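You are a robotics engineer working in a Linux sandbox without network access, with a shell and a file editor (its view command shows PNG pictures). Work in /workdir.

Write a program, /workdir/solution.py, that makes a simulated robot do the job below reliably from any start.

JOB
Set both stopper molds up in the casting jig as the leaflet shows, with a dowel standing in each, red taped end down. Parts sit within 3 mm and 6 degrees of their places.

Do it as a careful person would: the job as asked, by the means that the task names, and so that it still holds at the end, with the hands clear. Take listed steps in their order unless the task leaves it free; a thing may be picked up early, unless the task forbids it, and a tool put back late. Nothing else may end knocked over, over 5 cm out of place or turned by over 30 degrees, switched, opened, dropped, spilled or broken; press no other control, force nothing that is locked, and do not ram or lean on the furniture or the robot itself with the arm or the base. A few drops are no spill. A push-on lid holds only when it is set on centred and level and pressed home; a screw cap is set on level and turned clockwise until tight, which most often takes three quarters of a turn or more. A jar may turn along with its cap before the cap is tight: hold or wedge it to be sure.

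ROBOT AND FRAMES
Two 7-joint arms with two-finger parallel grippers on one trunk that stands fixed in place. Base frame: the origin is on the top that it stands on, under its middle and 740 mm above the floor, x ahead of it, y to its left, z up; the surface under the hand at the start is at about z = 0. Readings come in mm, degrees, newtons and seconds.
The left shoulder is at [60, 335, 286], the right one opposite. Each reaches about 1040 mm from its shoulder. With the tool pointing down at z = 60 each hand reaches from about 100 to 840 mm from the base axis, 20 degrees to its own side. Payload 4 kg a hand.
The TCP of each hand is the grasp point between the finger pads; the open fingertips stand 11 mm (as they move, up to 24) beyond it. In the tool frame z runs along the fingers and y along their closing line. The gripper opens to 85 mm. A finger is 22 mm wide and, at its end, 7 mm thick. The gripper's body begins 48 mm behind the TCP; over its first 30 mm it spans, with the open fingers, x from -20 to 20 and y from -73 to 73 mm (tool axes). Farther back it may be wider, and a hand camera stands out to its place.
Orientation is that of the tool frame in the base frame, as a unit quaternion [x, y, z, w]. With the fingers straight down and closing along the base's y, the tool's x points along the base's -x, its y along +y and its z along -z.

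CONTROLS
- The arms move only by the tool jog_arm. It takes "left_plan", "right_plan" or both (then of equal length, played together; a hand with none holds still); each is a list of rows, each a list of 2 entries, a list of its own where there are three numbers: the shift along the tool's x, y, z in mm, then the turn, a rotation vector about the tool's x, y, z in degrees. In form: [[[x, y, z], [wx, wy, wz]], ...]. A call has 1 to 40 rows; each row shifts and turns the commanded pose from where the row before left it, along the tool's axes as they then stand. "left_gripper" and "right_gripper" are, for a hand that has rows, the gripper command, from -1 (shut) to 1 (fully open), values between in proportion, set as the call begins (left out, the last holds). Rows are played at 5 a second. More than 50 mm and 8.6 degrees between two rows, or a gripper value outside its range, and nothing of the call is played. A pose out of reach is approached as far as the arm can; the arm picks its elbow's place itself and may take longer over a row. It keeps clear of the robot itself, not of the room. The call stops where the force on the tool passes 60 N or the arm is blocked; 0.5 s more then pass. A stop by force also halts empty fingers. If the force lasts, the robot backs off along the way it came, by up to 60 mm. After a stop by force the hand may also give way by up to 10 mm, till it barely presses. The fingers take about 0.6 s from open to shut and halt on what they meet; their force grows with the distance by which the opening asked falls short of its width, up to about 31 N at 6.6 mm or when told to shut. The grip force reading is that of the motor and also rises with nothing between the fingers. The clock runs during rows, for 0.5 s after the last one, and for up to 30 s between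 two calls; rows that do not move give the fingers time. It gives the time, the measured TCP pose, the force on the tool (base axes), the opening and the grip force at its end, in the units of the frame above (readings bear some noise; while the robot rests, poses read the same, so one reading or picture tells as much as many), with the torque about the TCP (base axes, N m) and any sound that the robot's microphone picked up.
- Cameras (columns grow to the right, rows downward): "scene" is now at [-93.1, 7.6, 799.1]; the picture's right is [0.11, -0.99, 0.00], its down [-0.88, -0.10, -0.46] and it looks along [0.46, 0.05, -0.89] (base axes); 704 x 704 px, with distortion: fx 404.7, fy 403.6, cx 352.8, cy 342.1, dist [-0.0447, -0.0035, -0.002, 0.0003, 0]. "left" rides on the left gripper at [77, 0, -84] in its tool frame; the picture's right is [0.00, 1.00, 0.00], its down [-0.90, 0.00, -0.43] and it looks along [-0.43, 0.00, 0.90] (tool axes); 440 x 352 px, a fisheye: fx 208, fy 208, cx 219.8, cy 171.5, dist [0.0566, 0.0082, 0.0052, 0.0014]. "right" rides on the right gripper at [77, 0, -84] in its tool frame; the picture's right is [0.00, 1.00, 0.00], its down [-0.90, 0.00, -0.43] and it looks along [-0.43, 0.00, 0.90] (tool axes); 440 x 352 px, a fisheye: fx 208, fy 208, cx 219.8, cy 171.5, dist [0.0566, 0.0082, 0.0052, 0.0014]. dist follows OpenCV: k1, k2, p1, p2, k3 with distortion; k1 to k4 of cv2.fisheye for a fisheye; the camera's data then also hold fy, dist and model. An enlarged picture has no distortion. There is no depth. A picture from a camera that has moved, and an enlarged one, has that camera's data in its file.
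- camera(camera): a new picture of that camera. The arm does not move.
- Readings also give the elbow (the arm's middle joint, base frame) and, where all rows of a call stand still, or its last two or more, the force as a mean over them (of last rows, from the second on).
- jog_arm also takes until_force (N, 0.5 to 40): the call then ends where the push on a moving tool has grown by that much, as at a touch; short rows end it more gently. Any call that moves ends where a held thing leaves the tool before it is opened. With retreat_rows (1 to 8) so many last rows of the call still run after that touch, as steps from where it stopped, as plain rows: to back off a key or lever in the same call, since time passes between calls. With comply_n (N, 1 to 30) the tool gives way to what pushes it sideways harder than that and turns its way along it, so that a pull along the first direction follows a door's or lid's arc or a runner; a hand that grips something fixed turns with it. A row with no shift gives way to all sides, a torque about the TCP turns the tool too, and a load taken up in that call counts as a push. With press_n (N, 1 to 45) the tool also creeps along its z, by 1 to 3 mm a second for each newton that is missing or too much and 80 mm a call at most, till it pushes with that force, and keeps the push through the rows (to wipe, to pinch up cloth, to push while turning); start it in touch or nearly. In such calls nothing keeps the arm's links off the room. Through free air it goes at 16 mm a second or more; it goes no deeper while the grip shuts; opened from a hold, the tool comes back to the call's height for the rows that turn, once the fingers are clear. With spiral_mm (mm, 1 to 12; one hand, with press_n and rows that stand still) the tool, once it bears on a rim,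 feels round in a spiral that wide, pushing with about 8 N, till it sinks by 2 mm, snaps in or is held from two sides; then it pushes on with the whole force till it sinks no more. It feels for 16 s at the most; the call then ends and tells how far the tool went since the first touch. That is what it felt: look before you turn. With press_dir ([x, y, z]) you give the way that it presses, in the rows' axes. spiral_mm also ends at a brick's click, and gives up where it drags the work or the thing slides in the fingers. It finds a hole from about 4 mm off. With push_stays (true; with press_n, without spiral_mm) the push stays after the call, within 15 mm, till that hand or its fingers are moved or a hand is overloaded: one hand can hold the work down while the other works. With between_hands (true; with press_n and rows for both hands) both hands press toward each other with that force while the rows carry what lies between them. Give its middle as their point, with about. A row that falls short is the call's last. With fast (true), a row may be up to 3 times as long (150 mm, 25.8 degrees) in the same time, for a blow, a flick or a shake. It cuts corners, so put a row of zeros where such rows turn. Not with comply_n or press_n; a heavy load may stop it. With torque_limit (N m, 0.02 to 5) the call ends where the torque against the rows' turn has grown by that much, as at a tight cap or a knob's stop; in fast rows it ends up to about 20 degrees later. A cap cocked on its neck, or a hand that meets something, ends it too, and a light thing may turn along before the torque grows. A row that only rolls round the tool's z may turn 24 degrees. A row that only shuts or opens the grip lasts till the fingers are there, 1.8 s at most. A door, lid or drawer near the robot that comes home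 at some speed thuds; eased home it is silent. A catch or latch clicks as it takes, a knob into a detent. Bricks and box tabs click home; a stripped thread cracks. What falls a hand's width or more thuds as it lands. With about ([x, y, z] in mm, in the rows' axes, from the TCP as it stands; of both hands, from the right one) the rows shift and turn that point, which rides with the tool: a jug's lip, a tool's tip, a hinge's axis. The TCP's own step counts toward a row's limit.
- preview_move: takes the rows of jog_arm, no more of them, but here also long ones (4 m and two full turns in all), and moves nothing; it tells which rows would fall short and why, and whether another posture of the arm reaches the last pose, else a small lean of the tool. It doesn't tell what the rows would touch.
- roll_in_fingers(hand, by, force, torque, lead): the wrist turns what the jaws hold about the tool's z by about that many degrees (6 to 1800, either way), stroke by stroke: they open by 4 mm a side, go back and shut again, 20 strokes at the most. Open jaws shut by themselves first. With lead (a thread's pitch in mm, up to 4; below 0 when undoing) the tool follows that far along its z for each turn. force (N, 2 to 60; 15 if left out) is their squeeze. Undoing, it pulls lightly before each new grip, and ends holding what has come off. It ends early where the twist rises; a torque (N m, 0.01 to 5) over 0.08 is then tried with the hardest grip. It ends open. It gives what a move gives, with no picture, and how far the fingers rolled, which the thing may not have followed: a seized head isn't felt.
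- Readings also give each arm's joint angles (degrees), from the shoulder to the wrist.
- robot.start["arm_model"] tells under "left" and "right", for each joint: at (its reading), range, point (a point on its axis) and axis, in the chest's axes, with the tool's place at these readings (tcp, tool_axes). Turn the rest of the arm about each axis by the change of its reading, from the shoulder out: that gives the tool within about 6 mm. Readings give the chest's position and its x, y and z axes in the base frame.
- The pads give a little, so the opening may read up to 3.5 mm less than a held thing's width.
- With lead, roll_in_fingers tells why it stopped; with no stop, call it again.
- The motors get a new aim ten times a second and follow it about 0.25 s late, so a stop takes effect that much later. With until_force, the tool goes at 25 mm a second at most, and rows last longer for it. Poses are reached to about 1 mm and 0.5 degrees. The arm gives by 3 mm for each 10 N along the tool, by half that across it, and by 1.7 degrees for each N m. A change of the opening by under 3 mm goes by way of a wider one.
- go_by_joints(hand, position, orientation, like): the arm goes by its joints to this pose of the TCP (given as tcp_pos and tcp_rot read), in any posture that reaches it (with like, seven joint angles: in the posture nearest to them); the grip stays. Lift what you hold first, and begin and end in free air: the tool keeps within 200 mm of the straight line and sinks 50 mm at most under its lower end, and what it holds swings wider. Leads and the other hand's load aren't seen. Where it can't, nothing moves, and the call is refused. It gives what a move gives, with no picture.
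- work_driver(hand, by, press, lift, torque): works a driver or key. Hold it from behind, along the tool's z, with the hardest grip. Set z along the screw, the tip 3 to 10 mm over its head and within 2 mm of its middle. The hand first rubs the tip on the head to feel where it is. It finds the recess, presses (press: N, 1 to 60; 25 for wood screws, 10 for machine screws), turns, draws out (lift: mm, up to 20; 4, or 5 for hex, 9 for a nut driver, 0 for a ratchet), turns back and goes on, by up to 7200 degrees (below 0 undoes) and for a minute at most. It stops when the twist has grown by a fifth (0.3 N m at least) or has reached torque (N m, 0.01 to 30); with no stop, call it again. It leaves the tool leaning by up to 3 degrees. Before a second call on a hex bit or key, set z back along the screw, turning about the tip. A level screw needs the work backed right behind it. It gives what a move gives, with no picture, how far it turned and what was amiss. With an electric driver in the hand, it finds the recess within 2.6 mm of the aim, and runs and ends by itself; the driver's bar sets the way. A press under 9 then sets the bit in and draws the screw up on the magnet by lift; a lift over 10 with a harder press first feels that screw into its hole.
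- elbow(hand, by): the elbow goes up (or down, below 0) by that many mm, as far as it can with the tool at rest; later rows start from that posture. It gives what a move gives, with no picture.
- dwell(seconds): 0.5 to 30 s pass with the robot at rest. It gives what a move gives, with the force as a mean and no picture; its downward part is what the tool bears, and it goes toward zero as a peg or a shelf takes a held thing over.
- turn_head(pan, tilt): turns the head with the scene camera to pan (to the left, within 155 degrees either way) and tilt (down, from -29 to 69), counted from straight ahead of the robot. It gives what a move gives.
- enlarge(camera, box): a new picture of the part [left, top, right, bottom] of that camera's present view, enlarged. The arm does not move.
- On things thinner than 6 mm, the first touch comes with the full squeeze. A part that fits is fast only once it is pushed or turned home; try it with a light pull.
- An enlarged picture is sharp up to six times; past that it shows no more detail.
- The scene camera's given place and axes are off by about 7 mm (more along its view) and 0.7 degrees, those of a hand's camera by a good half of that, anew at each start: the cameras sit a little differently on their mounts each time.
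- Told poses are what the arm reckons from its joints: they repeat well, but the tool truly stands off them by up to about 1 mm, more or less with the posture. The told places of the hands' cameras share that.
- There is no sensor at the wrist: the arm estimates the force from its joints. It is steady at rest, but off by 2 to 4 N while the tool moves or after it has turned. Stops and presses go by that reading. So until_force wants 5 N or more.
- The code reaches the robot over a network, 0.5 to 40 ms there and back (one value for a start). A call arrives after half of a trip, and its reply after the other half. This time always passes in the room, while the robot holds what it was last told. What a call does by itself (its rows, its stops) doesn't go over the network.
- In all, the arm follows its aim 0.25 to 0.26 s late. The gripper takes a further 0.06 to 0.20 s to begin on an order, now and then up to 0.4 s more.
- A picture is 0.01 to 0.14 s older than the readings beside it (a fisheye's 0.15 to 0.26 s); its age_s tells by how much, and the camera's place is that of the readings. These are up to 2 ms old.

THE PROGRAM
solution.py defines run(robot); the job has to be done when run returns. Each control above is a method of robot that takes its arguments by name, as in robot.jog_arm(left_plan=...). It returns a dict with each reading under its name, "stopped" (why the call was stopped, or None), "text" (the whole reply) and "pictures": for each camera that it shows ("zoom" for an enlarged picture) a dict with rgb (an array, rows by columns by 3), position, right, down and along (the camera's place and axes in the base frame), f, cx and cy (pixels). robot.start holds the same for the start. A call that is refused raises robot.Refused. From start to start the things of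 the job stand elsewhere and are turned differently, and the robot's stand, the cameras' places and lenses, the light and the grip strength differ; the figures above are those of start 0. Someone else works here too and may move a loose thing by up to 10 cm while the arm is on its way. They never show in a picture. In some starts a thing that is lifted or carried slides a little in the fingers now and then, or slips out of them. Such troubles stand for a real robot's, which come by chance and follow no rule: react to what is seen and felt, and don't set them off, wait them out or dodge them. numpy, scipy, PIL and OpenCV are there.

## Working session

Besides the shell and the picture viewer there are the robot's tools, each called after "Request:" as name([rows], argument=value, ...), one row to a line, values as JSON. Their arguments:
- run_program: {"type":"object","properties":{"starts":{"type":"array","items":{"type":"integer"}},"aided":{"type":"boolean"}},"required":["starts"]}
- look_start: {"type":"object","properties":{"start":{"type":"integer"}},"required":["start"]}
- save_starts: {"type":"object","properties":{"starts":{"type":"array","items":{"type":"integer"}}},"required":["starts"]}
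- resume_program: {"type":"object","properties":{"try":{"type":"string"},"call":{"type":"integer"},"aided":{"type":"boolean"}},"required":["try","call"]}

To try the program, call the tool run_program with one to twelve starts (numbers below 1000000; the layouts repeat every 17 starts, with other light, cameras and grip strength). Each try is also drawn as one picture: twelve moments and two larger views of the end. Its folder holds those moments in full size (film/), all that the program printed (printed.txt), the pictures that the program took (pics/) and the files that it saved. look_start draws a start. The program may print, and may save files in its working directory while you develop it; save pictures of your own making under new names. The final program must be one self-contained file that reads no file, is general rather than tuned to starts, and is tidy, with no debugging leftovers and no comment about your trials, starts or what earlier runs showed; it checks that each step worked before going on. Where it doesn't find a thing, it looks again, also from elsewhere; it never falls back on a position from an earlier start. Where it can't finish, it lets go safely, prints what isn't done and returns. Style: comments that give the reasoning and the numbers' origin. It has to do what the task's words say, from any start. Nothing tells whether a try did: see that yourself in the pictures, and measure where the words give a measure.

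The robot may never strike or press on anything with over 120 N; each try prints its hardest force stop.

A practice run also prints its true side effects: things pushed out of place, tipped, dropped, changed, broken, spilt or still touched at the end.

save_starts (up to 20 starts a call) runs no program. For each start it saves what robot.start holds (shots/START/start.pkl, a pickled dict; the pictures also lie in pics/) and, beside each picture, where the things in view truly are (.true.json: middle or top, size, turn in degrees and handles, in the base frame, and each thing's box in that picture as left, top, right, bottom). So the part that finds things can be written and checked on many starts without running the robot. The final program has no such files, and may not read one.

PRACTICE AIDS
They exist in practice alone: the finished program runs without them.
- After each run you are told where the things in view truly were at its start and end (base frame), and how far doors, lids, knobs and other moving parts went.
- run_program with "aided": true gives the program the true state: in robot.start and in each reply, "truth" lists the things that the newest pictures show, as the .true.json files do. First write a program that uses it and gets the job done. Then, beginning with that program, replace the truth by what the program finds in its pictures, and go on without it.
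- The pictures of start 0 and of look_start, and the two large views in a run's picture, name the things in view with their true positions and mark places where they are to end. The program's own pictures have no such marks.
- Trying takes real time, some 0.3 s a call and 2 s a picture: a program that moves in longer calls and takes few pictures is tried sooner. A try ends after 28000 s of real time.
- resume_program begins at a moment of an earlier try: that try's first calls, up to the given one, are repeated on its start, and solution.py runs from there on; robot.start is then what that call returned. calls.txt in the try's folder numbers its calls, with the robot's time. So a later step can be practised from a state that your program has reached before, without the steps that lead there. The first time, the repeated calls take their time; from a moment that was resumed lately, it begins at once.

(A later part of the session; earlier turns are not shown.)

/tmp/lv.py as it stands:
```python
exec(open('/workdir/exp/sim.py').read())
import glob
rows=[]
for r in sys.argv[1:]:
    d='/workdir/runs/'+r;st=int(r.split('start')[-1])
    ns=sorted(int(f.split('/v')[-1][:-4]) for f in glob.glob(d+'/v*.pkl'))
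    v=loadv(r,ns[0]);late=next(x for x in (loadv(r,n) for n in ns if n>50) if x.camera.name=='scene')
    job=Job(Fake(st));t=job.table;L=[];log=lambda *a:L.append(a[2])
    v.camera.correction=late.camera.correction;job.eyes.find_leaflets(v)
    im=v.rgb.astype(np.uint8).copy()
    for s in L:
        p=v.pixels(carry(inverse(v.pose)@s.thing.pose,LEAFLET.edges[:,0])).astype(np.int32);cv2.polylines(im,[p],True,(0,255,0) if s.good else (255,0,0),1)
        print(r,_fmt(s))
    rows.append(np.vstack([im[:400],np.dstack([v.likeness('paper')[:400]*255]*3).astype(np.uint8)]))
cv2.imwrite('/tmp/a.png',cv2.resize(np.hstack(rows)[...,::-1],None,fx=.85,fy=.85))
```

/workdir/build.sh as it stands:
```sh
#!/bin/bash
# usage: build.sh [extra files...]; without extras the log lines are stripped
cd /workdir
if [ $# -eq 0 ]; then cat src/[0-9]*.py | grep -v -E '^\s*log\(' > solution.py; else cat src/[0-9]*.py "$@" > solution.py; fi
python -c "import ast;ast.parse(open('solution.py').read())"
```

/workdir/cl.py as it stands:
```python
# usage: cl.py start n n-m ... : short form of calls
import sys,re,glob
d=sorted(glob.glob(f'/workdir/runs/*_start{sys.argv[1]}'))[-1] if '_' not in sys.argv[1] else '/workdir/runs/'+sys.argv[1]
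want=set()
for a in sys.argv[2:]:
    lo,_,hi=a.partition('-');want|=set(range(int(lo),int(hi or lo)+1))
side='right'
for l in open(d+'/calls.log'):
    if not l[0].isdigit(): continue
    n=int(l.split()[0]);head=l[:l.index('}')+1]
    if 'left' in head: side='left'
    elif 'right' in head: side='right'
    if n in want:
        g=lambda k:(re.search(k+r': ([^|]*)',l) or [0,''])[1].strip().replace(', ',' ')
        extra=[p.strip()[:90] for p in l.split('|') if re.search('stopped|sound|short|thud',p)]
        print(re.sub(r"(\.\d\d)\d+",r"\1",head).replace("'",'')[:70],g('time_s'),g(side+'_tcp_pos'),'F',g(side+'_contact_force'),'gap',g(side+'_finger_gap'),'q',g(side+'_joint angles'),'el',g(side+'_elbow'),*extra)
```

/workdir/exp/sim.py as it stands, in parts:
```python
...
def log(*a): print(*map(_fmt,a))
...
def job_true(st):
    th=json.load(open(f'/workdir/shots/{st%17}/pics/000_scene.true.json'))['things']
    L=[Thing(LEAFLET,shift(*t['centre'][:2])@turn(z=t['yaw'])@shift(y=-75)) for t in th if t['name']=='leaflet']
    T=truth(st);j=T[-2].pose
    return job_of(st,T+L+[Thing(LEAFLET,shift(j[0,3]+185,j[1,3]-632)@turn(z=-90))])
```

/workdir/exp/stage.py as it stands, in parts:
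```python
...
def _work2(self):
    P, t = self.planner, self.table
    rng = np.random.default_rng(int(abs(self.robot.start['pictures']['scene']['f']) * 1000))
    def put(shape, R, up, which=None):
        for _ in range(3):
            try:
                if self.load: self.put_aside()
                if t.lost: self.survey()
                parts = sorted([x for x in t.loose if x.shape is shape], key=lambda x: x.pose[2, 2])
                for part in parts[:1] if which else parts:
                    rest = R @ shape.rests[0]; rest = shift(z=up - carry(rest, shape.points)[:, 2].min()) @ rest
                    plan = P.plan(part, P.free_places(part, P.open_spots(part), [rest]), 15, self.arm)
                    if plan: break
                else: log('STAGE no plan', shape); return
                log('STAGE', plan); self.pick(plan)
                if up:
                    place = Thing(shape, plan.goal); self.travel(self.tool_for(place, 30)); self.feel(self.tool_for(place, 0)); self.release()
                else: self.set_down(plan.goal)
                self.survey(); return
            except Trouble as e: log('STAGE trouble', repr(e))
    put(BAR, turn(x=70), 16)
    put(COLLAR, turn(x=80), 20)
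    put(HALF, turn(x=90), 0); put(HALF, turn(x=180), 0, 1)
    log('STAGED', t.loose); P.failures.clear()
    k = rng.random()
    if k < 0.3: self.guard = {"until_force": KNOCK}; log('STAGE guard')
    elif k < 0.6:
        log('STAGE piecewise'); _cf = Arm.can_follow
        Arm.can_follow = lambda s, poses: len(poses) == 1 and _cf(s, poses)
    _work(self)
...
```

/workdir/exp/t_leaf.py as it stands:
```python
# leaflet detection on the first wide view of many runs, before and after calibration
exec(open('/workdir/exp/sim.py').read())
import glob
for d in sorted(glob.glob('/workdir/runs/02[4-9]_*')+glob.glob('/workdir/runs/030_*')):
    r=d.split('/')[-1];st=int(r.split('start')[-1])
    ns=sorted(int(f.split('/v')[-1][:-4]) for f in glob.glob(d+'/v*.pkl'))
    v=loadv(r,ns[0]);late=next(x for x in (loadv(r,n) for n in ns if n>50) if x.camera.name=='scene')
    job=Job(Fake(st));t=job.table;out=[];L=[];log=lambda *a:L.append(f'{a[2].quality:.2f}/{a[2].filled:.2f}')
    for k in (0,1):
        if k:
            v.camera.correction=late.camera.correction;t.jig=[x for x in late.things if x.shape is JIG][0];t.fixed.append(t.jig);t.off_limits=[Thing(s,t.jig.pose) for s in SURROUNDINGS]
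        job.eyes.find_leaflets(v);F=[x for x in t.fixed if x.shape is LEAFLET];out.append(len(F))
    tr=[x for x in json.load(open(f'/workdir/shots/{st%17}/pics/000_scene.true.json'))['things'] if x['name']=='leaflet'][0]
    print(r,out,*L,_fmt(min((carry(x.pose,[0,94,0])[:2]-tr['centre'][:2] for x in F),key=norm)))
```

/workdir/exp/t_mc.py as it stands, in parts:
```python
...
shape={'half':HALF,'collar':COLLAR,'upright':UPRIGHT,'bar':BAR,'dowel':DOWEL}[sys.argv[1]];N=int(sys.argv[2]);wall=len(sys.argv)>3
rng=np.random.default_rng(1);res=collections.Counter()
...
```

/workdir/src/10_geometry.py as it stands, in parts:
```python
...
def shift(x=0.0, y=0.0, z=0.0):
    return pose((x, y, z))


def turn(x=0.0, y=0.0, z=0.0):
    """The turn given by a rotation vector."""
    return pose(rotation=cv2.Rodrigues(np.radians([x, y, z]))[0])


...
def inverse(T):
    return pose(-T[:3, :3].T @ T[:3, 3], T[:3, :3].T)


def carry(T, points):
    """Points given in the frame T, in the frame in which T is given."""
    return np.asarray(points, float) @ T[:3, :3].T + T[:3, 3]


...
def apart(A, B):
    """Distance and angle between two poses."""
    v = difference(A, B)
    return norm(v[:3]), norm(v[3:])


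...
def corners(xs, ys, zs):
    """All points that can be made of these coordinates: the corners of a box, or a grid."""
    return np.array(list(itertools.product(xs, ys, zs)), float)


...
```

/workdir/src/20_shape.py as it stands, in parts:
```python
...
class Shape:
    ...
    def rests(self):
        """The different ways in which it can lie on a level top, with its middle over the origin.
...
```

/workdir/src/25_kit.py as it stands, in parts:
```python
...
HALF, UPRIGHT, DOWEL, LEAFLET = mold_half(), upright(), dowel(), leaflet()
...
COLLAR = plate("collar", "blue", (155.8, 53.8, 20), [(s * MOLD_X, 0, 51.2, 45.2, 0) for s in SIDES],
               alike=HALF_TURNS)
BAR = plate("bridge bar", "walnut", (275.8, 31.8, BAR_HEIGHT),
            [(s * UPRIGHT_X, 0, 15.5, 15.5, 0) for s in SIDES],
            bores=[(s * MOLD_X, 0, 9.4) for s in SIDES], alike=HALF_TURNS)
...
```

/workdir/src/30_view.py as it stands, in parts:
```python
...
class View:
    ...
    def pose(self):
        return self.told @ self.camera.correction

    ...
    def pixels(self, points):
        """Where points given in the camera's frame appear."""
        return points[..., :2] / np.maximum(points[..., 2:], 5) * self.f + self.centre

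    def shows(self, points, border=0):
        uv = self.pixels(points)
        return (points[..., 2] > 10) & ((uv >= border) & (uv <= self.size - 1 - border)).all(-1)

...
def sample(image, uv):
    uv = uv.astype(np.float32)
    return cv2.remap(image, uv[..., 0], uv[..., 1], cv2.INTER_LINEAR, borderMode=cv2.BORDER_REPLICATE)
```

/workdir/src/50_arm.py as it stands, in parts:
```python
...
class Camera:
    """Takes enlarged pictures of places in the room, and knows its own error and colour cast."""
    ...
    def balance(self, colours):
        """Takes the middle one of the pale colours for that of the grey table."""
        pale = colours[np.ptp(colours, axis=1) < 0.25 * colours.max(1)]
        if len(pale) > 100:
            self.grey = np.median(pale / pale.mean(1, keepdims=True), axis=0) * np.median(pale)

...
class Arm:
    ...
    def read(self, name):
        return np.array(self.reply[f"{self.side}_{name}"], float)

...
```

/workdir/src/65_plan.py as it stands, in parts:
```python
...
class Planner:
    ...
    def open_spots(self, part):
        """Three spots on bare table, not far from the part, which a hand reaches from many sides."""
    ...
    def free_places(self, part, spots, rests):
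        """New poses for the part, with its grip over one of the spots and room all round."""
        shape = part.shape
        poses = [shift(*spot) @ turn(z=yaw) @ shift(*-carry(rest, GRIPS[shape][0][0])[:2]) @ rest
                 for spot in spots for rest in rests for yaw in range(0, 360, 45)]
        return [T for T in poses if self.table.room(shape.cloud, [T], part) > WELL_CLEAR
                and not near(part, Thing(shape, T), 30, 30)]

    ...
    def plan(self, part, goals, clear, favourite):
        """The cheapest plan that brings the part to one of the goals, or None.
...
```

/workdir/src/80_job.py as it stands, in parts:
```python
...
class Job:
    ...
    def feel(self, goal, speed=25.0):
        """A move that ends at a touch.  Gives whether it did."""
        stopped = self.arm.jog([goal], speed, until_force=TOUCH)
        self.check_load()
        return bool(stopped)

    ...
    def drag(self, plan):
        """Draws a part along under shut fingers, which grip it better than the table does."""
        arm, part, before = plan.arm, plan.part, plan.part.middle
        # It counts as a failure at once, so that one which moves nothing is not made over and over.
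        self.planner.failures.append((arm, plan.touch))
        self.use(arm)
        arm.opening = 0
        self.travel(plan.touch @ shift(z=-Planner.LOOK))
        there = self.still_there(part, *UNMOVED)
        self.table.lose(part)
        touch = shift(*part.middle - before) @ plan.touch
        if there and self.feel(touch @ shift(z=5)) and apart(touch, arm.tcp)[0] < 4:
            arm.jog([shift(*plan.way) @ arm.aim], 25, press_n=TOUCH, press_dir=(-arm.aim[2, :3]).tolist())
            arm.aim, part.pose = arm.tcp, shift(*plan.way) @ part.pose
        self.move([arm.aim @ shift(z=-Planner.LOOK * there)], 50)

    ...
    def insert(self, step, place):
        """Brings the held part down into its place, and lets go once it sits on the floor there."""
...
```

View /tmp/a.png

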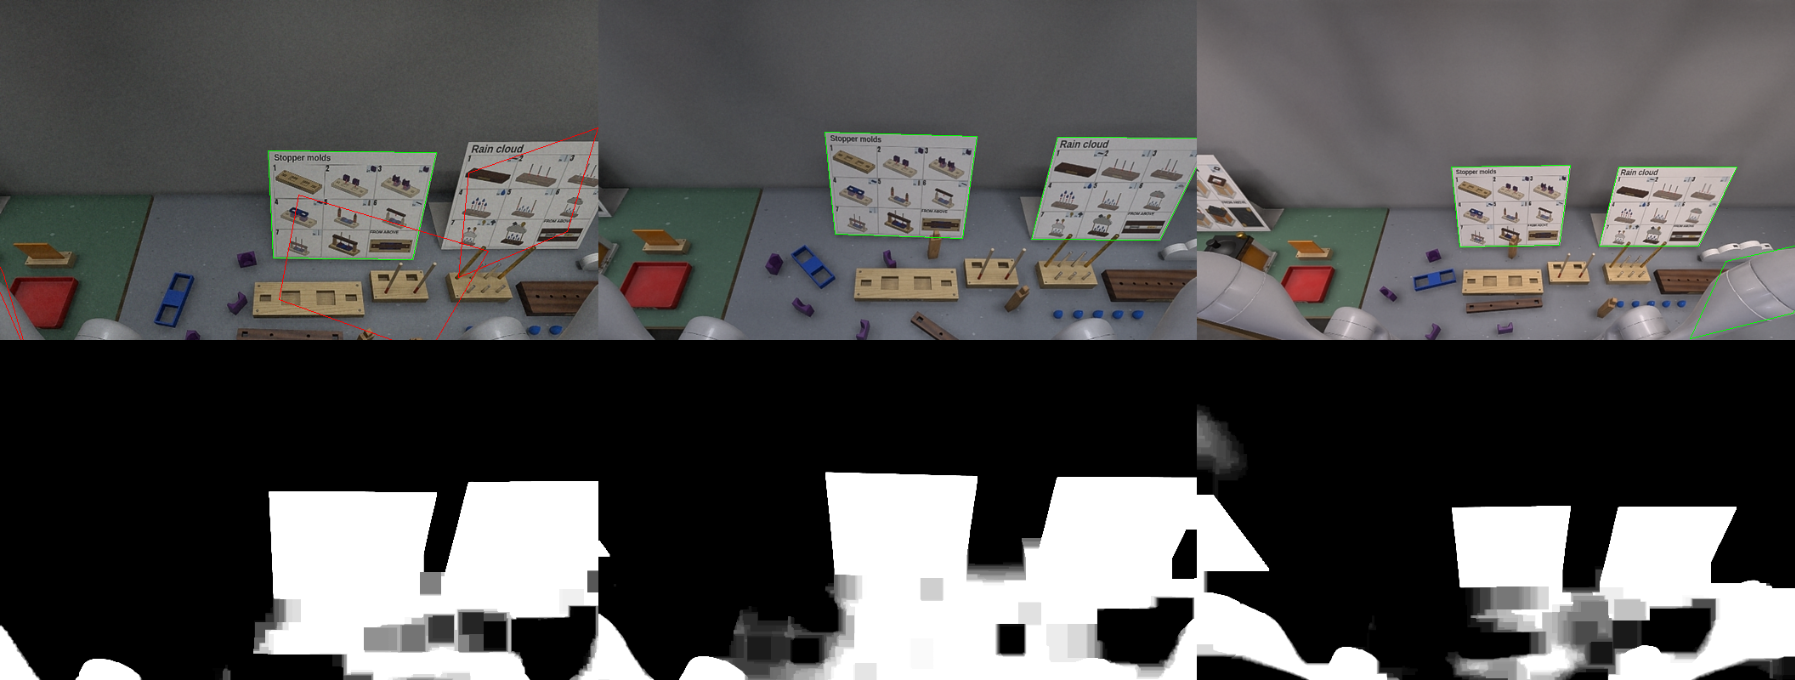

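```bash
cd /workdir && cat >> exp/sim.py <<'EOF'
def rebalance(v):
    t=carry(inverse(v.pose),corners(range(100,500,8),range(-450,450,8),[0]));t=t[v.shows(t)]
    Camera.balance(v.camera,sample(v.rgb,v.pixels(t)[None])[0]);return v
EOF
sed -i 's/v=loadv(r,ns\[0\]);/v=rebalance(loadv(r,ns[0]));/' exp/t_leaf.py /tmp/lv.py; python exp/t_leaf.py; python /tmp/lv.py 027_start42 029_start55 027_start36 >/dev/null
```

```text
024_start1 [2, 2] 0.98/0.97 0.99/0.98 0.13/0.94 0.98/0.99 0.99/0.99 0.11/0.91 [0.44 0.99]
024_start10 [2, 2] 0.99/0.99 0.98/0.96 0.99/0.99 1.00/0.98 [-0.46 2.05]
025_start1 [2, 2] 0.97/0.97 0.99/0.98 0.14/0.95 0.98/1.00 0.99/0.99 0.20/0.94 [-0.02 1.34]
025_start10 [2, 2] 0.99/0.99 0.98/0.96 0.99/0.99 1.00/0.98 [-0.26 1.52]
026_start14 [2, 2] 0.98/0.98 0.98/0.98 0.98/0.99 0.98/0.98 [-0.74 2.02]
026_start16 [2, 2] 0.98/0.98 1.00/0.98 0.98/0.99 1.00/0.99 [-0.22 0.89]
026_start2 [2, 2] 0.95/1.00 0.98/0.99 0.99/0.99 0.98/0.99 [-0.46 1.11]
026_start3 [2, 2] 1.00/1.00 1.00/0.99 0.96/0.99 1.00/0.99 [-0.99 -0.02]
027_start34 [2, 2] 0.99/0.98 0.96/1.00 0.99/0.98 0.98/0.98 [-0.8 1.47]
027_start36 [2, 2] 0.99/0.99 0.98/0.97 0.28/0.76 0.99/0.99 0.98/0.98 0.21/0.76 [0.93 2.23]
027_start37 [2, 2] 1.00/0.99 1.00/0.97 0.37/0.79 0.30/0.69 1.00/0.99 1.00/0.98 0.36/0.80 0.28/0.70 [0.46 1.57]
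027_start39 [2, 2] 1.00/0.98 0.99/0.99 0.07/1.00 0.05/0.91 1.00/0.98 0.99/0.99 0.07/0.93 [-0.57 1.65]
027_start42 [2, 2] 0.98/1.00 1.00/0.99 0.98/0.99 1.00/0.99 [-0.77 1.63]
027_start49 [2, 2] 1.00/1.00 0.96/0.97 0.09/0.86 1.00/1.00 0.98/0.99 0.10/0.88 [-0.6 -0.61]
028_start14 [2, 2] 0.98/0.98 0.98/0.98 0.98/0.99 0.98/0.98 [-0.43 1.95]
028_start2 [2, 2] 0.95/1.00 0.98/0.99 0.98/0.99 0.99/0.99 [-0.63 0.34]
028_start3 [2, 2] 1.00/1.00 1.00/0.99 0.96/0.99 1.00/0.99 [-0.98 -0.08]
028_start6 [2, 2] 1.00/0.98 0.93/0.95 0.96/0.98 1.00/0.98 [0.7 -0.27]
028_start7 [2, 2] 0.87/1.00 1.00/0.99 0.17/0.68 1.00/0.99 1.00/1.00 0.16/0.71 [1.72 2.34]
028_start9 [2, 2] 1.00/0.99 1.00/0.99 0.23/0.71 0.29/0.74 1.00/0.99 1.00/0.99 0.34/0.75 0.24/0.76 [0.52 1.25]
029_start52 [2, 2] 0.97/0.99 0.96/0.97 0.94/1.00 0.96/0.97 [-0.74 2.06]
029_start55 [2, 2] 0.96/1.00 1.00/0.99 0.98/0.99 1.00/0.99 [-0.55 -0.45]
029_start56 [2, 2] 0.95/1.00 1.00/1.00 0.12/0.30 1.00/0.99 0.99/0.99 [-0.38 1.3]
029_start61 [2, 2] 0.99/0.99 0.95/1.00 0.98/0.99 0.99/0.99 [0.17 0.19]
029_start63 [2, 2] 0.96/0.97 1.00/0.99 1.00/0.99 1.00/0.99 [-1.28 -0.75]
029_start66 [2, 2] 1.00/0.95 1.00/0.98 0.14/0.75 0.96/0.98 1.00/0.98 0.11/0.80 [0.64 -0.1]
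030_start0 [2, 2] 1.00/0.99 0.96/0.98 0.98/1.00 1.00/0.99 [-0.65 0.17]
030_start11 [2, 2] 0.92/1.00 0.88/0.99 0.05/0.96 1.00/0.99 1.00/0.98 0.12/0.96 [0.71 1.31]
030_start13 [2, 2] 0.93/0.98 0.89/1.00 1.00/0.99 1.00/0.98 [0.81 -0.29]
030_start4 [2, 2] 0.99/0.99 0.98/0.99 0.99/0.99 0.98/1.00 [-0.05 1.31]
030_start5 [2, 2] 0.99/0.99 1.00/0.99 0.10/0.75 0.03/0.94 1.00/0.99 0.99/0.99 0.08/0.80 0.08/0.99 [-1 0.25]
030_start8 [2, 2] 0.98/0.98 1.00/0.99 0.06/0.99 0.98/0.99 1.00/0.99 0.07/0.99 [-0.72 0.96]
```

View /tmp/a.png

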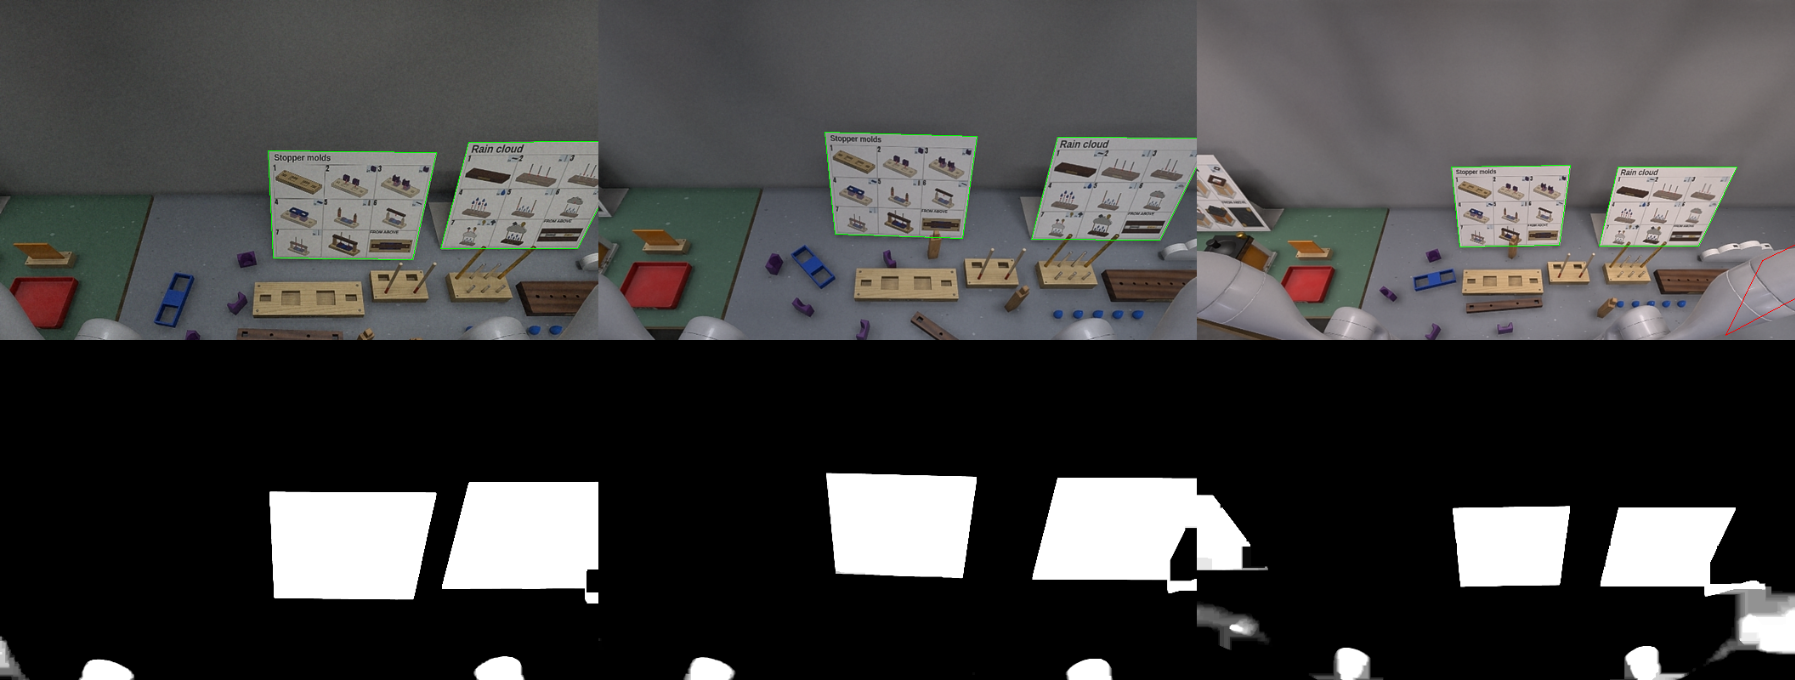

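```bash
cd /workdir && ls shots | wc -l; python exp/mkresume.py 030_start8 1045; ./build.sh exp/log.py /tmp/state.py exp/resume.py
```

```text
17
```

Request:
resume_program(try="030_start8", call=1044, aided=true)

```text
start 8: the program ran to its end; ended at 1408 s after 279 calls; force stops 0; side effects: none; picture: runs/034_start8/film.png
truly, at the start (base frame, mm): mold half middle [412.0, 158.0, 23.0], turned 104.0 degrees; mold half middle [269.0, 174.0, 23.0], turned -37.0 degrees; mold half middle [116.0, 32.0, 23.0], turned 59.0 degrees; mold half middle [160.0, 280.0, 23.0], turned 178.0 degrees; mold collar middle [289.0, 352.0, 10.0], turned -11.0 degrees; upright middle [151.0, -153.0, 62.0], turned -61.0 degrees; taped dowel middle [300.0, -235.0, 89.0], turned -90.0 degrees; upright middle [129.0, -265.0, 62.0], turned 6.0 degrees; taped dowel middle [300.0, -315.0, 89.0], turned -90.0 degrees; bridge bar middle [178.0, 30.0, 10.0], turned 88.0 degrees; leaflet middle [519.0, -130.0, 133.0], turned -91.0 degrees; brass post middle [342.0, -440.0, 93.0], turned -90.0 degrees; long stem middle [342.0, -480.0, 55.0], turned -90.0 degrees; short stem middle [298.0, -460.0, 35.0], turned -90.0 degrees; long stem middle [342.0, -520.0, 55.0], turned -90.0 degrees; brass post middle [342.0, -560.0, 93.0], turned -90.0 degrees
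truly, at the end (base frame, mm): mold half middle [274.0, -68.0, 33.0], turned -89.0 degrees; mold half middle [273.0, 28.0, 33.0], turned -90.0 degrees; mold half middle [296.0, -68.0, 33.0], turned 91.0 degrees; mold half middle [296.0, 28.0, 33.0], turned 91.0 degrees; mold collar middle [285.0, -20.0, 34.0], turned -89.0 degrees; upright middle [285.0, -138.0, 72.0], turned 90.0 degrees; taped dowel middle [285.0, 28.0, 107.0], turned -90.0 degrees; upright middle [285.0, 98.0, 72.0], turned -90.0 degrees; taped dowel middle [285.0, -68.0, 107.0], turned -89.0 degrees; bridge bar middle [285.0, -19.0, 120.0], turned 90.0 degrees; thumb nut middle [313.0, 1032.0, 131.0], turned -90.0 degrees; lantern roof middle [365.0, 980.0, 138.0], turned -90.0 degrees; raindrop middle [193.0, -674.0, 18.0], turned -90.0 degrees; thumb nut middle [417.0, 928.0, 131.0], turned -90.0 degrees; walnut base middle [285.0, -760.0, 13.0], turned -90.0 degrees; lantern frame middle [365.0, 980.0, 107.0], turned -90.0 degrees
All ten parts are seen at their places.
```

```bash
cd /workdir && grep -v -E "placed|confirm" runs/034_start8/log.txt | head -50 | cut -c1-190
```

```text
0s #4 > survey
0s #6 > inspect upright [479.9 102.2 20.0]
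0s #7 > travel T([487.0 109.3 235.0] cam 45 lean 0)
1037s #11 > travel T([479.9 192.2 235.0] cam 90 lean 0)
1040s #15   anyhow <upright [520.0 81.9 13.77] yaw 71.5 up [-0.09 1 0.03]> q0.94 f1.00 e241
1040s #15 > inspect upright [481.3 100.8 20.0]
1040s #15 > travel T([150.0 790.0 380.0] cam -30 lean 0)
1059s #23 > attempt right upright
1059s #23 choose -> Drag(left <upright [520.0 81.9 13.77] yaw 71.5 up [-0.09 1 0.03]> T([515.0 92.8 47.3] cam 117 lean 50) [31.5 94.9 0]) (1.6)
1059s #23 > travel T([490.9 140.7 92.3] cam 117 lean 50)
1070s #27 look_at -> <upright [520.1 83.9 13.71] yaw 71.0 up [-0.08 1 0.02]> q0.99 f1.00 e210 (0.2)
1077s #29 > survey
1077s #29 > travel T([150.0 790.0 380.0] cam -30 lean 0)
1084s #40 > attempt right upright
1084s #40 choose -> Drag(left <upright [519.5 82.0 13.61] yaw 71.7 up [-0.09 1 0.01]> T([514.6 92.8 47.2] cam 117 lean 50) [31.3 95.0 0]) (1.6)
1084s #40 > travel T([490.5 140.7 92.2] cam 117 lean 50)
1096s #44 look_at -> <upright [520.6 83.5 13.6] yaw 70.7 up [-0.08 1 0.02]> q0.99 f1.00 e209 (0.2)
1102s #46 > survey
1102s #46 > travel T([150.0 790.0 380.0] cam -30 lean 0)
1109s #57 > attempt right upright
1109s #57 choose -> Drag(left <upright [519.5 82.1 13.5] yaw 71.7 up [-0.09 1 0.01]> T([518.8 95.0 47.1] cam 72 lean 50) [31.2 95.0 0]) (1.3)
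1109s #57 > travel T([535.6 145.9 92.1] cam 72 lean 50)
1118s #61 look_at -> <upright [521.2 82.4 13.68] yaw 71.4 up [-0.09 1 0.03]> q0.93 f1.00 e165 (0.2)
1124s #63 > survey
1124s #63 > travel T([150.0 790.0 380.0] cam -30 lean 0)
1130s #74 > attempt right upright
1130s #74 choose -> Drag(left <upright [519.7 82.1 13.57] yaw 71.7 up [-0.09 1 0.01]> T([518.9 95.0 47.1] cam 72 lean 50) [31.3 95.0 0]) (1.6)
1130s #74 > travel T([535.7 145.9 92.1] cam 72 lean 50)
1139s #78 look_at -> <upright [521.5 82.6 13.46] yaw 71.5 up [-0.09 1 0.03]> q0.93 f1.00 e161 (0.2)
1150s #81 > survey
1150s #81 > travel T([150.0 790.0 380.0] cam -30 lean 0)
1157s #87   candidate <upright [546.0 171.1 9.65] yaw 42.1 up [0 1 -0]> q1.00 f1.00 e144
1157s #93 > attempt right upright
1157s #93 choose -> Plan(left <upright [546.0 171.1 9.65] yaw 42.1 up [0 1 -0]> tcp [556.8 159.2 29.7] lean 0/0 cam 132/90 w 30 gc 3.0 open 50 cost 3.9) (2.2)
1157s #93 > travel T([557.0 158.8 169.7] cam 132 lean 0)
1171s #100 look_at -> <upright [546.9 171.0 10.33] yaw 42.0 up [0 1 -0]> q0.99 f1.00 e133 (0.1)
1176s #103 look_at -> <upright [547.0 170.8 10.73] yaw 42.0 up [0 1 -0]> q0.99 f1.00 e128 (0.2)
1180s #106 > set_down T([450.0 338.0 9.95] cam 0 lean 90)
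1180s #106 > travel T([449.8 259.6 69.9] cam 90 lean 0)
1183s #111 in_hand -> <upright [450.9 277.3 50.6] yaw -1.1 up [-0.01 1 -0]> q0.98 f1.00 e250 (1.5)
1183s #111 hold changed [0.6 -0.01 0.12 0.24 0.28 0.88]
1189s #113 lowered -15 True [-0.97 -0.04 -0.62 -0.09 -0.1 0.06]
1192s #115 > survey
1192s #115 > travel T([150.0 790.0 380.0] cam -30 lean 0)
1198s #126 > attempt right upright
1198s #126 choose -> Plan(left <upright [450.7 276.5 10.27] yaw -0.0 up [0 1 -0]> tcp [450.7 249.1 27.3] lean 45/45 cam 90/180 w 30 gc 3.6 open 50 cost 16.0) (0.2)
1198s #126 > travel T([450.6 150.0 126.2] cam 90 lean 45)
1211s #133 look_at -> <upright [450.9 275.6 10.5] yaw 0.0 up [0 1 -0]> q1.00 f1.00 e164 (0.2)
1215s #136 look_at -> <upright [451.2 275.7 10.18] yaw 0.0 up [-0 1 0]> q1.00 f1.00 e144 (0.1)
1219s #139 > travel T([266.5 -138.5 141.6] cam 180 lean 45)
```

```bash
cd /workdir && python cl.py 8 28 45 62 79-80 | cut -c1-260
```

```text
28 jog_arm {left_plan: 15, left_gripper: -1.0, until_force: 6.0} 1074.1 [518.6 91.1 46.5] F [-0.1 0.5 3.9] gap 0.0 q [2.0 49.9 -3.1 124.5 -117.3 45.3 -4.9] el [382.0 324.1 557.0]
45 jog_arm {left_plan: 15, left_gripper: -1.0, until_force: 6.0} 1099.4 [518.0 88.6 46.4] F [-2.0 0.6 2.4] gap 0.0 q [2.7 50.1 -2.4 124.6 -117.5 46.1 -5.0] el [382.0 320.0 556.0]
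62 jog_arm {left_plan: 15, left_gripper: -1.0, until_force: 6.0} 1121.6 [521.4 91.2 46.4] F [0.6 1.1 2.9] gap 0.0 q [4.4 58.5 5.4 87.7 -57.4 68.9 -33.4] el [418.9 308.1 504.9]
79 jog_arm {left_plan: 16, left_gripper: -1.0, until_force: 6.0} 1143.4 [519.9 92.4 46.6] F [-0.3 0.1 2.4] gap 0.0 q [4.5 58.3 5.4 87.7 -56.8 68.8 -33.7] el [418.1 308.1 506.1] stopped in row 16 (left hand): the force on the tool changed by as much as was aske
80 jog_arm {left_plan: 21, left_gripper: -1.0, press_n: 6.0, press_dir 1148.1 [551.4 188.0 43.4] F [0.1 -1.5 5.5] gap 0.0 q [-4.2 61.8 8.0 79.0 -51.3 77.6 -32.8] el [430.0 362.0 484.1]
```

```bash
cd /workdir && cat > /tmp/e.py <<'EOF'
import sys; sys.path.insert(0,'/workdir'); from sub import *
f='src/80_job.py'
sub(f,'''        if there and self.feel(touch @ shift(z=5)) and apart(touch, arm.tcp)[0] < 4:
''','''        # The fingers have to meet something, and about where the part's top should be.
        if there and (self.feel(touch) or self.feel(shift(z=-6) @ touch, 10)) and apart(touch, arm.tcp)[0] < 4:
''')
f='exp/stage.py'
sub(f,'''    put(BAR, turn(x=70), 16)
    put(COLLAR, turn(x=80), 20)
    put(HALF, turn(x=90), 0); put(HALF, turn(x=180), 0, 1)
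''','''    put(BAR, turn(x=66), 10); put(BAR, turn(x=-66), 10) if max(abs(x.pose[2, 2]) for x in t.loose if x.shape is BAR) > .5 else 0
    put(COLLAR, turn(x=78), 12); put(COLLAR, turn(x=-78), 12) if max(abs(x.pose[2, 2]) for x in t.loose if x.shape is COLLAR) > .5 else 0
''')
sub(f,"k = rng.random()","k = 1")
sub(f,"plan = P.plan(part, P.free_places(part, P.open_spots(part), [rest]), 15, self.arm)",
"plan = P.plan(part, P.free_places(part, list(corners((200,300,400,480),(-300,-150,150,300,400),[0])), [rest @ s for s in shape.symmetries]), 0, self.arm)")
EOF
python /tmp/e.py; ./build.sh; cat exp/t_mc.py; cat > /tmp/st.py <<'EOF'
exec(open('/workdir/exp/sim.py').read())
for st in map(int,sys.argv[1:]):
    job=job_true(st);t=job.table;P=job.planner
    for shape,R,up in((BAR,turn(x=66),10),(COLLAR,turn(x=78),12),(COLLAR,turn(x=78),20)):
        t0=time.time();part=[x for x in t.loose if x.shape is shape][0];rest=R@shape.rests[0];rest=shift(z=up-carry(rest,shape.points)[:,2].min())@rest
        log(st,P.plan(part,P.free_places(part,list(corners((200,300,400,480),(-300,-150,150,300,400),[0])),[rest@s for s in shape.symmetries[:2]]),0,None),time.time()-t0)
EOF
timeout 250 python /tmp/st.py 1 10
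```

```text
# Monte Carlo: can a dropped part be planned for?  usage: t_mc.py shape n [wall]
exec(open('/workdir/exp/sim.py').read())
shape={'half':HALF,'collar':COLLAR,'upright':UPRIGHT,'bar':BAR,'dowel':DOWEL}[sys.argv[1]];N=int(sys.argv[2]);wall=len(sys.argv)>3
rng=np.random.default_rng(1);res=collections.Counter()
def mc_case(i):
    st=int(rng.integers(17));job=job_true(st);t=job.table
    step=rng.choice([s for s in STEPS if s.shape is shape])
    for s in STEPS[:STEPS.index(step)]:
        p=next(x for x in t.loose if x.shape is s.shape);t.loose.remove(p);t.placed[s]=t.place(s)
    part=next(x for x in t.loose if x.shape is shape);m=part.middle
    while 1:
        xy=m[:2]+rng.normal(size=2)*90
        part.pose=shift(*xy)@turn(z=rng.random()*360)@shape.rests[rng.integers(len(shape.rests)) if shape is not DOWEL else 0]
        if t.room(shape.cloud,[part.pose],part)>0.5 and -60<xy[0] and abs(xy[1])<470: break
    if wall:   # slide and turn it until it lies along something
        d=unit(np.r_[rng.normal(size=2),0]);m0=part.middle
        for k in range(500):
            n=part.moved(np.r_[d*rng.random()*2+np.r_[rng.normal(size=2)*.3,0],0,0,rng.normal()*1.5])
            if t.room(shape.cloud,[n.pose],part)>0.3 and norm(n.middle-m0)<200 and n.middle[0]>-60 and abs(n.middle[1])<470: part.pose=n.pose
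    return st,job,step,part
for i in range(N):
    st,job,step,part=mc_case(i);t=job.table;d0=_fmt(part);seq=[];t0=time.time()
    for k in range(6):
        if shape is DOWEL and abs(part.pose[2,2])<.9: part.pose=laid_flat(part).pose
        p=job.planner.plan(part,[t.place(step).pose@s for s in shape.symmetries],step.clear,None)
        if p: seq.append('ok');info=_fmt(p);break
        spots=job.planner.open_spots(part)
        p=next(filter(None,(job.planner.plan(part,job.planner.free_places(part,spots,r),15,None) for r in ways_to_right(part))),None)
        if p: part.pose=p.goal;seq.append('set');part.pose=(laid_flat(part) or Thing(shape,shift(*part.middle[:2])@turn(z=heading(part.pose[:3,0]))@shape.rests[0])).pose;continue
        d=job.planner.drag(part)
        if d: part.pose=shift(*d.way)@part.pose;seq.append('drag');continue
        seq.append('NO');break
    res[' '.join(seq)]+=1
    if seq[-1]!='ok': print(i,st,step.name,d0,seq,'room %.0f'%t.room(shape.cloud,[part.pose],part),'jig',_fmt(t.jig.middle),'%.0fs'%(time.time()-t0),flush=True)
    elif i<4: print('  ',seq,info,'%.0fs'%(time.time()-t0),flush=True)
print(dict(res))
1 Plan(left <bridge bar [171.0 21.0 10] yaw -92.0 up [0 0 1]> tcp [171.0 21.0 35.9] lean 0/66 cam -92/-45 w 32 gc 2.5 open 52 cost 13.1) 1.23
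1 None 5.14
1 None 5.31
10 Plan(left <bridge bar [238.0 -51.0 10] yaw -91.0 up [0 0 1]> tcp [237.6 -76.0 35.9] lean 0/66 cam 89/180 w 32 gc 5.0 open 42 cost 16.3) 5.24
10 None 3.25
10 None 3.33
```

```bash
cd /workdir && sed -i 's/turn(x=78), 12/turn(x=76), 23/; s/turn(x=-78), 12/turn(x=-80), 28/; s/\[rest @ s for s in shape.symmetries\]/[rest @ s for s in shape.symmetries[:2]]/' exp/stage.py; sed -i 's/(BAR,turn(x=66),10),(COLLAR,turn(x=78),12),(COLLAR,turn(x=78),20)/(COLLAR,turn(x=76),23),(COLLAR,turn(x=80),28)/' /tmp/st.py; timeout 250 python /tmp/st.py 1 10; ./build.sh exp/log.py exp/stage.py
```

```text
1 Plan(left <collar [443.0 236.0 10] yaw 1.0 up [0 0 1]> tcp [443.0 236.0 23.0] lean 0/76 cam 1/-45 w 54 gc 0.0 open 74 cost 12.0) 0.43
1 Plan(left <collar [443.0 236.0 10] yaw 1.0 up [0 0 1]> tcp [443.0 236.0 23.0] lean 0/80 cam 1/-0 w 54 gc 0.0 open 74 cost 13.3) 0.31
10 Plan(left <collar [391.0 267.0 10] yaw -178.0 up [0 0 1]> tcp [391.0 267.0 23.0] lean 0/76 cam 2/135 w 54 gc 0.0 open 74 cost 12.1) 0.29
10 Plan(left <collar [391.0 267.0 10] yaw -178.0 up [0 0 1]> tcp [391.0 267.0 23.0] lean 0/80 cam 2/135 w 54 gc 0.0 open 74 cost 14.2) 0.28
```

Request:
run_program(starts=[1,10,7,14], aided=true)

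```text
start 1: the program ran to its end; ended at 740 s after 497 calls; force stops 0; side effects: none; picture: runs/035_start1/film.png
truly, at the start (base frame, mm): mold half middle [98.0, 52.0, 23.0], turned -43.0 degrees; mold half middle [379.0, 146.0, 23.0], turned 118.0 degrees; mold half middle [270.0, 172.0, 23.0], turned 162.0 degrees; mold half middle [432.0, -63.0, 23.0], turned 59.0 degrees; mold collar middle [443.0, 236.0, 10.0], turned 1.0 degrees; upright middle [118.0, -79.0, 62.0], turned -22.0 degrees; taped dowel middle [300.0, -235.0, 89.0], turned -90.0 degrees; upright middle [382.0, -136.0, 62.0], turned 148.0 degrees; taped dowel middle [300.0, -315.0, 89.0], turned -90.0 degrees; bridge bar middle [171.0, 21.0, 10.0], turned -92.0 degrees; brass post middle [342.0, -440.0, 93.0], turned -90.0 degrees; leaflet middle [567.0, -64.0, 133.0], turned -90.0 degrees; long stem middle [342.0, -480.0, 55.0], turned -90.0 degrees; short stem middle [298.0, -460.0, 35.0], turned -90.0 degrees; long stem middle [342.0, -520.0, 55.0], turned -90.0 degrees; brass post middle [342.0, -560.0, 93.0], turned -90.0 degrees
truly, at the end (base frame, mm): mold half middle [296.0, 28.0, 33.0], turned 90.0 degrees; mold half middle [274.0, -68.0, 33.0], turned -90.0 degrees; mold half middle [274.0, 28.0, 33.0], turned -90.0 degrees; mold half middle [296.0, -68.0, 33.0], turned 90.0 degrees; mold collar middle [285.0, -20.0, 34.0], turned 90.0 degrees; upright middle [285.0, 98.0, 72.0], turned 90.0 degrees; taped dowel middle [285.0, 29.0, 107.0], turned -91.0 degrees; upright middle [285.0, -138.0, 72.0], turned -90.0 degrees; taped dowel middle [285.0, -67.0, 107.0], turned -90.0 degrees; bridge bar middle [285.0, -19.0, 120.0], turned 90.0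 degrees; raindrop middle [193.0, -674.0, 18.0], turned -90.0 degrees; walnut base middle [285.0, -760.0, 13.0], turned -90.0 degrees; red scrap tray middle [280.0, 730.0, 13.0], turned -90.0 degrees; raindrop middle [193.0, -618.0, 18.0], turned -90.0 degrees; amber pane middle [365.0, 928.0, 56.0], turned 0.0 degrees; brass post middle [342.0, -560.0, 93.0], turned -90.0 degrees
All ten parts are seen at their places.

start 10: the program ran to its end; ended at 1014 s after 619 calls; force stops 0; side effects: none; picture: runs/035_start10/film.png
truly, at the start (base frame, mm): mold half middle [212.0, 358.0, 23.0], turned 47.0 degrees; mold half middle [251.0, 269.0, 23.0], turned -120.0 degrees; mold half middle [399.0, 117.0, 23.0], turned 85.0 degrees; mold half middle [75.0, 82.0, 23.0], turned 3.0 degrees; mold collar middle [391.0, 267.0, 10.0], turned -178.0 degrees; upright middle [440.0, -64.0, 62.0], turned 159.0 degrees; taped dowel middle [350.0, -235.0, 89.0], turned -90.0 degrees; upright middle [147.0, 4.0, 62.0], turned 70.0 degrees; taped dowel middle [350.0, -315.0, 89.0], turned -90.0 degrees; bridge bar middle [238.0, -51.0, 10.0], turned -91.0 degrees; leaflet middle [608.0, 12.0, 133.0], turned -90.0 degrees; brass post middle [392.0, -440.0, 93.0], turned -90.0 degrees; long stem middle [392.0, -480.0, 55.0], turned -90.0 degrees; short stem middle [348.0, -460.0, 35.0], turned -90.0 degrees; short stem middle [348.0, -500.0, 35.0], turned -90.0 degrees; long stem middle [392.0, -520.0, 55.0], turned -90.0 degrees
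truly, at the end (base frame, mm): mold half middle [346.0, -68.0, 33.0], turned 90.0 degrees; mold half middle [324.0, 28.0, 33.0], turned -90.0 degrees; mold half middle [346.0, 28.0, 33.0], turned 90.0 degrees; mold half middle [324.0, -68.0, 33.0], turned -90.0 degrees; mold collar middle [335.0, -20.0, 34.0], turned -90.0 degrees; upright middle [335.0, -138.0, 72.0], turned -90.0 degrees; taped dowel middle [334.0, 28.0, 107.0], turned -90.0 degrees; upright middle [335.0, 98.0, 72.0], turned -90.0 degrees; taped dowel middle [334.0, -68.0, 107.0], turned -89.0 degrees; bridge bar middle [335.0, -20.0, 120.0], turned -90.0 degrees; raindrop middle [243.0, -674.0, 18.0], turned -90.0 degrees; walnut base middle [335.0, -760.0, 13.0], turned -90.0 degrees; lantern roof middle [415.0, 980.0, 138.0], turned -90.0 degrees; raindrop middle [243.0, -618.0, 18.0], turned -90.0 degrees; red scrap tray middle [330.0, 730.0, 13.0], turned -90.0 degrees; thumb nut middle [467.0, 928.0, 131.0], turned -90.0 degrees
All ten parts are seen at their places.

start 7: the program ran to its end; ended at 787 s after 501 calls; force stops 0; side effects: none; picture: runs/035_start7/film.png
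truly, at the start (base frame, mm): mold half middle [212.0, 200.0, 23.0], turned 21.0 degrees; mold half middle [174.0, 111.0, 23.0], turned -85.0 degrees; mold half middle [455.0, 160.0, 23.0], turned 83.0 degrees; mold half middle [398.0, 111.0, 23.0], turned 94.0 degrees; mold collar middle [424.0, 334.0, 10.0], turned -110.0 degrees; upright middle [229.0, -181.0, 62.0], turned 23.0 degrees; taped dowel middle [350.0, -235.0, 89.0], turned -90.0 degrees; upright middle [478.0, -302.0, 62.0], turned 32.0 degrees; taped dowel middle [350.0, -315.0, 89.0], turned -90.0 degrees; bridge bar middle [151.0, -138.0, 10.0], turned 102.0 degrees; leaflet middle [620.0, 4.0, 133.0], turned -89.0 degrees; brass post middle [392.0, -440.0, 93.0], turned -90.0 degrees; long stem middle [392.0, -480.0, 55.0], turned -90.0 degrees; short stem middle [348.0, -460.0, 35.0], turned -90.0 degrees; short stem middle [348.0, -500.0, 35.0], turned -90.0 degrees; long stem middle [392.0, -520.0, 55.0], turned -90.0 degrees
truly, at the end (base frame, mm): mold half middle [324.0, -68.0, 33.0], turned -90.0 degrees; mold half middle [346.0, -68.0, 33.0], turned 90.0 degrees; mold half middle [324.0, 28.0, 33.0], turned -90.0 degrees; mold half middle [346.0, 28.0, 33.0], turned 90.0 degrees; mold collar middle [335.0, -20.0, 34.0], turned -90.0 degrees; upright middle [335.0, 98.0, 72.0], turned 90.0 degrees; taped dowel middle [335.0, 27.0, 107.0], turned -90.0 degrees; upright middle [335.0, -138.0, 72.0], turned -90.0 degrees; taped dowel middle [335.0, -68.0, 107.0], turned -90.0 degrees; bridge bar middle [335.0, -20.0, 120.0], turned 90.0 degrees; raindrop middle [243.0, -674.0, 18.0], turned -90.0 degrees; walnut base middle [335.0, -760.0, 13.0], turned -90.0 degrees; raindrop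 middle [243.0, -618.0, 18.0], turned -90.0 degrees; red scrap tray middle [330.0, 730.0, 13.0], turned -90.0 degrees; thumb nut middle [467.0, 928.0, 131.0], turned -90.0 degrees; lantern frame middle [415.0, 980.0, 107.0], turned -90.0 degrees
All ten parts are seen at their places.

start 14: the program ran to its end; ended at 831 s after 513 calls; force stops 0; side effects: none; picture: runs/035_start14/film.png
truly, at the start (base frame, mm): mold half middle [339.0, 297.0, 23.0], turned 60.0 degrees; mold half middle [427.0, 28.0, 23.0], turned -157.0 degrees; mold half middle [429.0, 287.0, 23.0], turned -87.0 degrees; mold half middle [161.0, 248.0, 23.0], turned -171.0 degrees; mold collar middle [233.0, 456.0, 10.0], turned -150.0 degrees; upright middle [236.0, -297.0, 62.0], turned 10.0 degrees; taped dowel middle [300.0, -135.0, 89.0], turned -90.0 degrees; upright middle [439.0, -53.0, 62.0], turned -110.0 degrees; taped dowel middle [300.0, -215.0, 89.0], turned -90.0 degrees; bridge bar middle [188.0, -31.0, 10.0], turned 101.0 degrees; leaflet middle [575.0, 71.0, 133.0], turned -89.0 degrees; brass post middle [342.0, -340.0, 93.0], turned -90.0 degrees; short stem middle [298.0, -360.0, 35.0], turned -90.0 degrees; long stem middle [342.0, -380.0, 55.0], turned -90.0 degrees
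truly, at the end (base frame, mm): mold half middle [296.0, 32.0, 33.0], turned 90.0 degrees; mold half middle [274.0, 128.0, 33.0], turned -90.0 degrees; mold half middle [274.0, 32.0, 33.0], turned -90.0 degrees; mold half middle [296.0, 128.0, 33.0], turned 90.0 degrees; mold collar middle [285.0, 79.0, 34.0], turned 90.0 degrees; upright middle [285.0, -38.0, 72.0], turned 90.0 degrees; taped dowel middle [284.0, 128.0, 107.0], turned -91.0 degrees; upright middle [285.0, 198.0, 72.0], turned 90.0 degrees; taped dowel middle [284.0, 31.0, 107.0], turned -90.0 degrees; bridge bar middle [284.0, 80.0, 120.0], turned -90.0 degrees; red scrap tray middle [280.0, 830.0, 13.0], turned -90.0 degrees; walnut base middle [285.0, -660.0, 13.0], turned -90.0 degrees; amber pane middle [420.0, 845.0, 52.0], turned -90.0 degrees; raindrop middle [193.0, -574.0, 18.0], turned -90.0 degrees; thumb nut middle [417.0, 1028.0, 131.0], turned -90.0 degrees; lantern roof middle [365.0, 1080.0, 138.0], turned -90.0 degrees
All ten parts are seen at their places.
```

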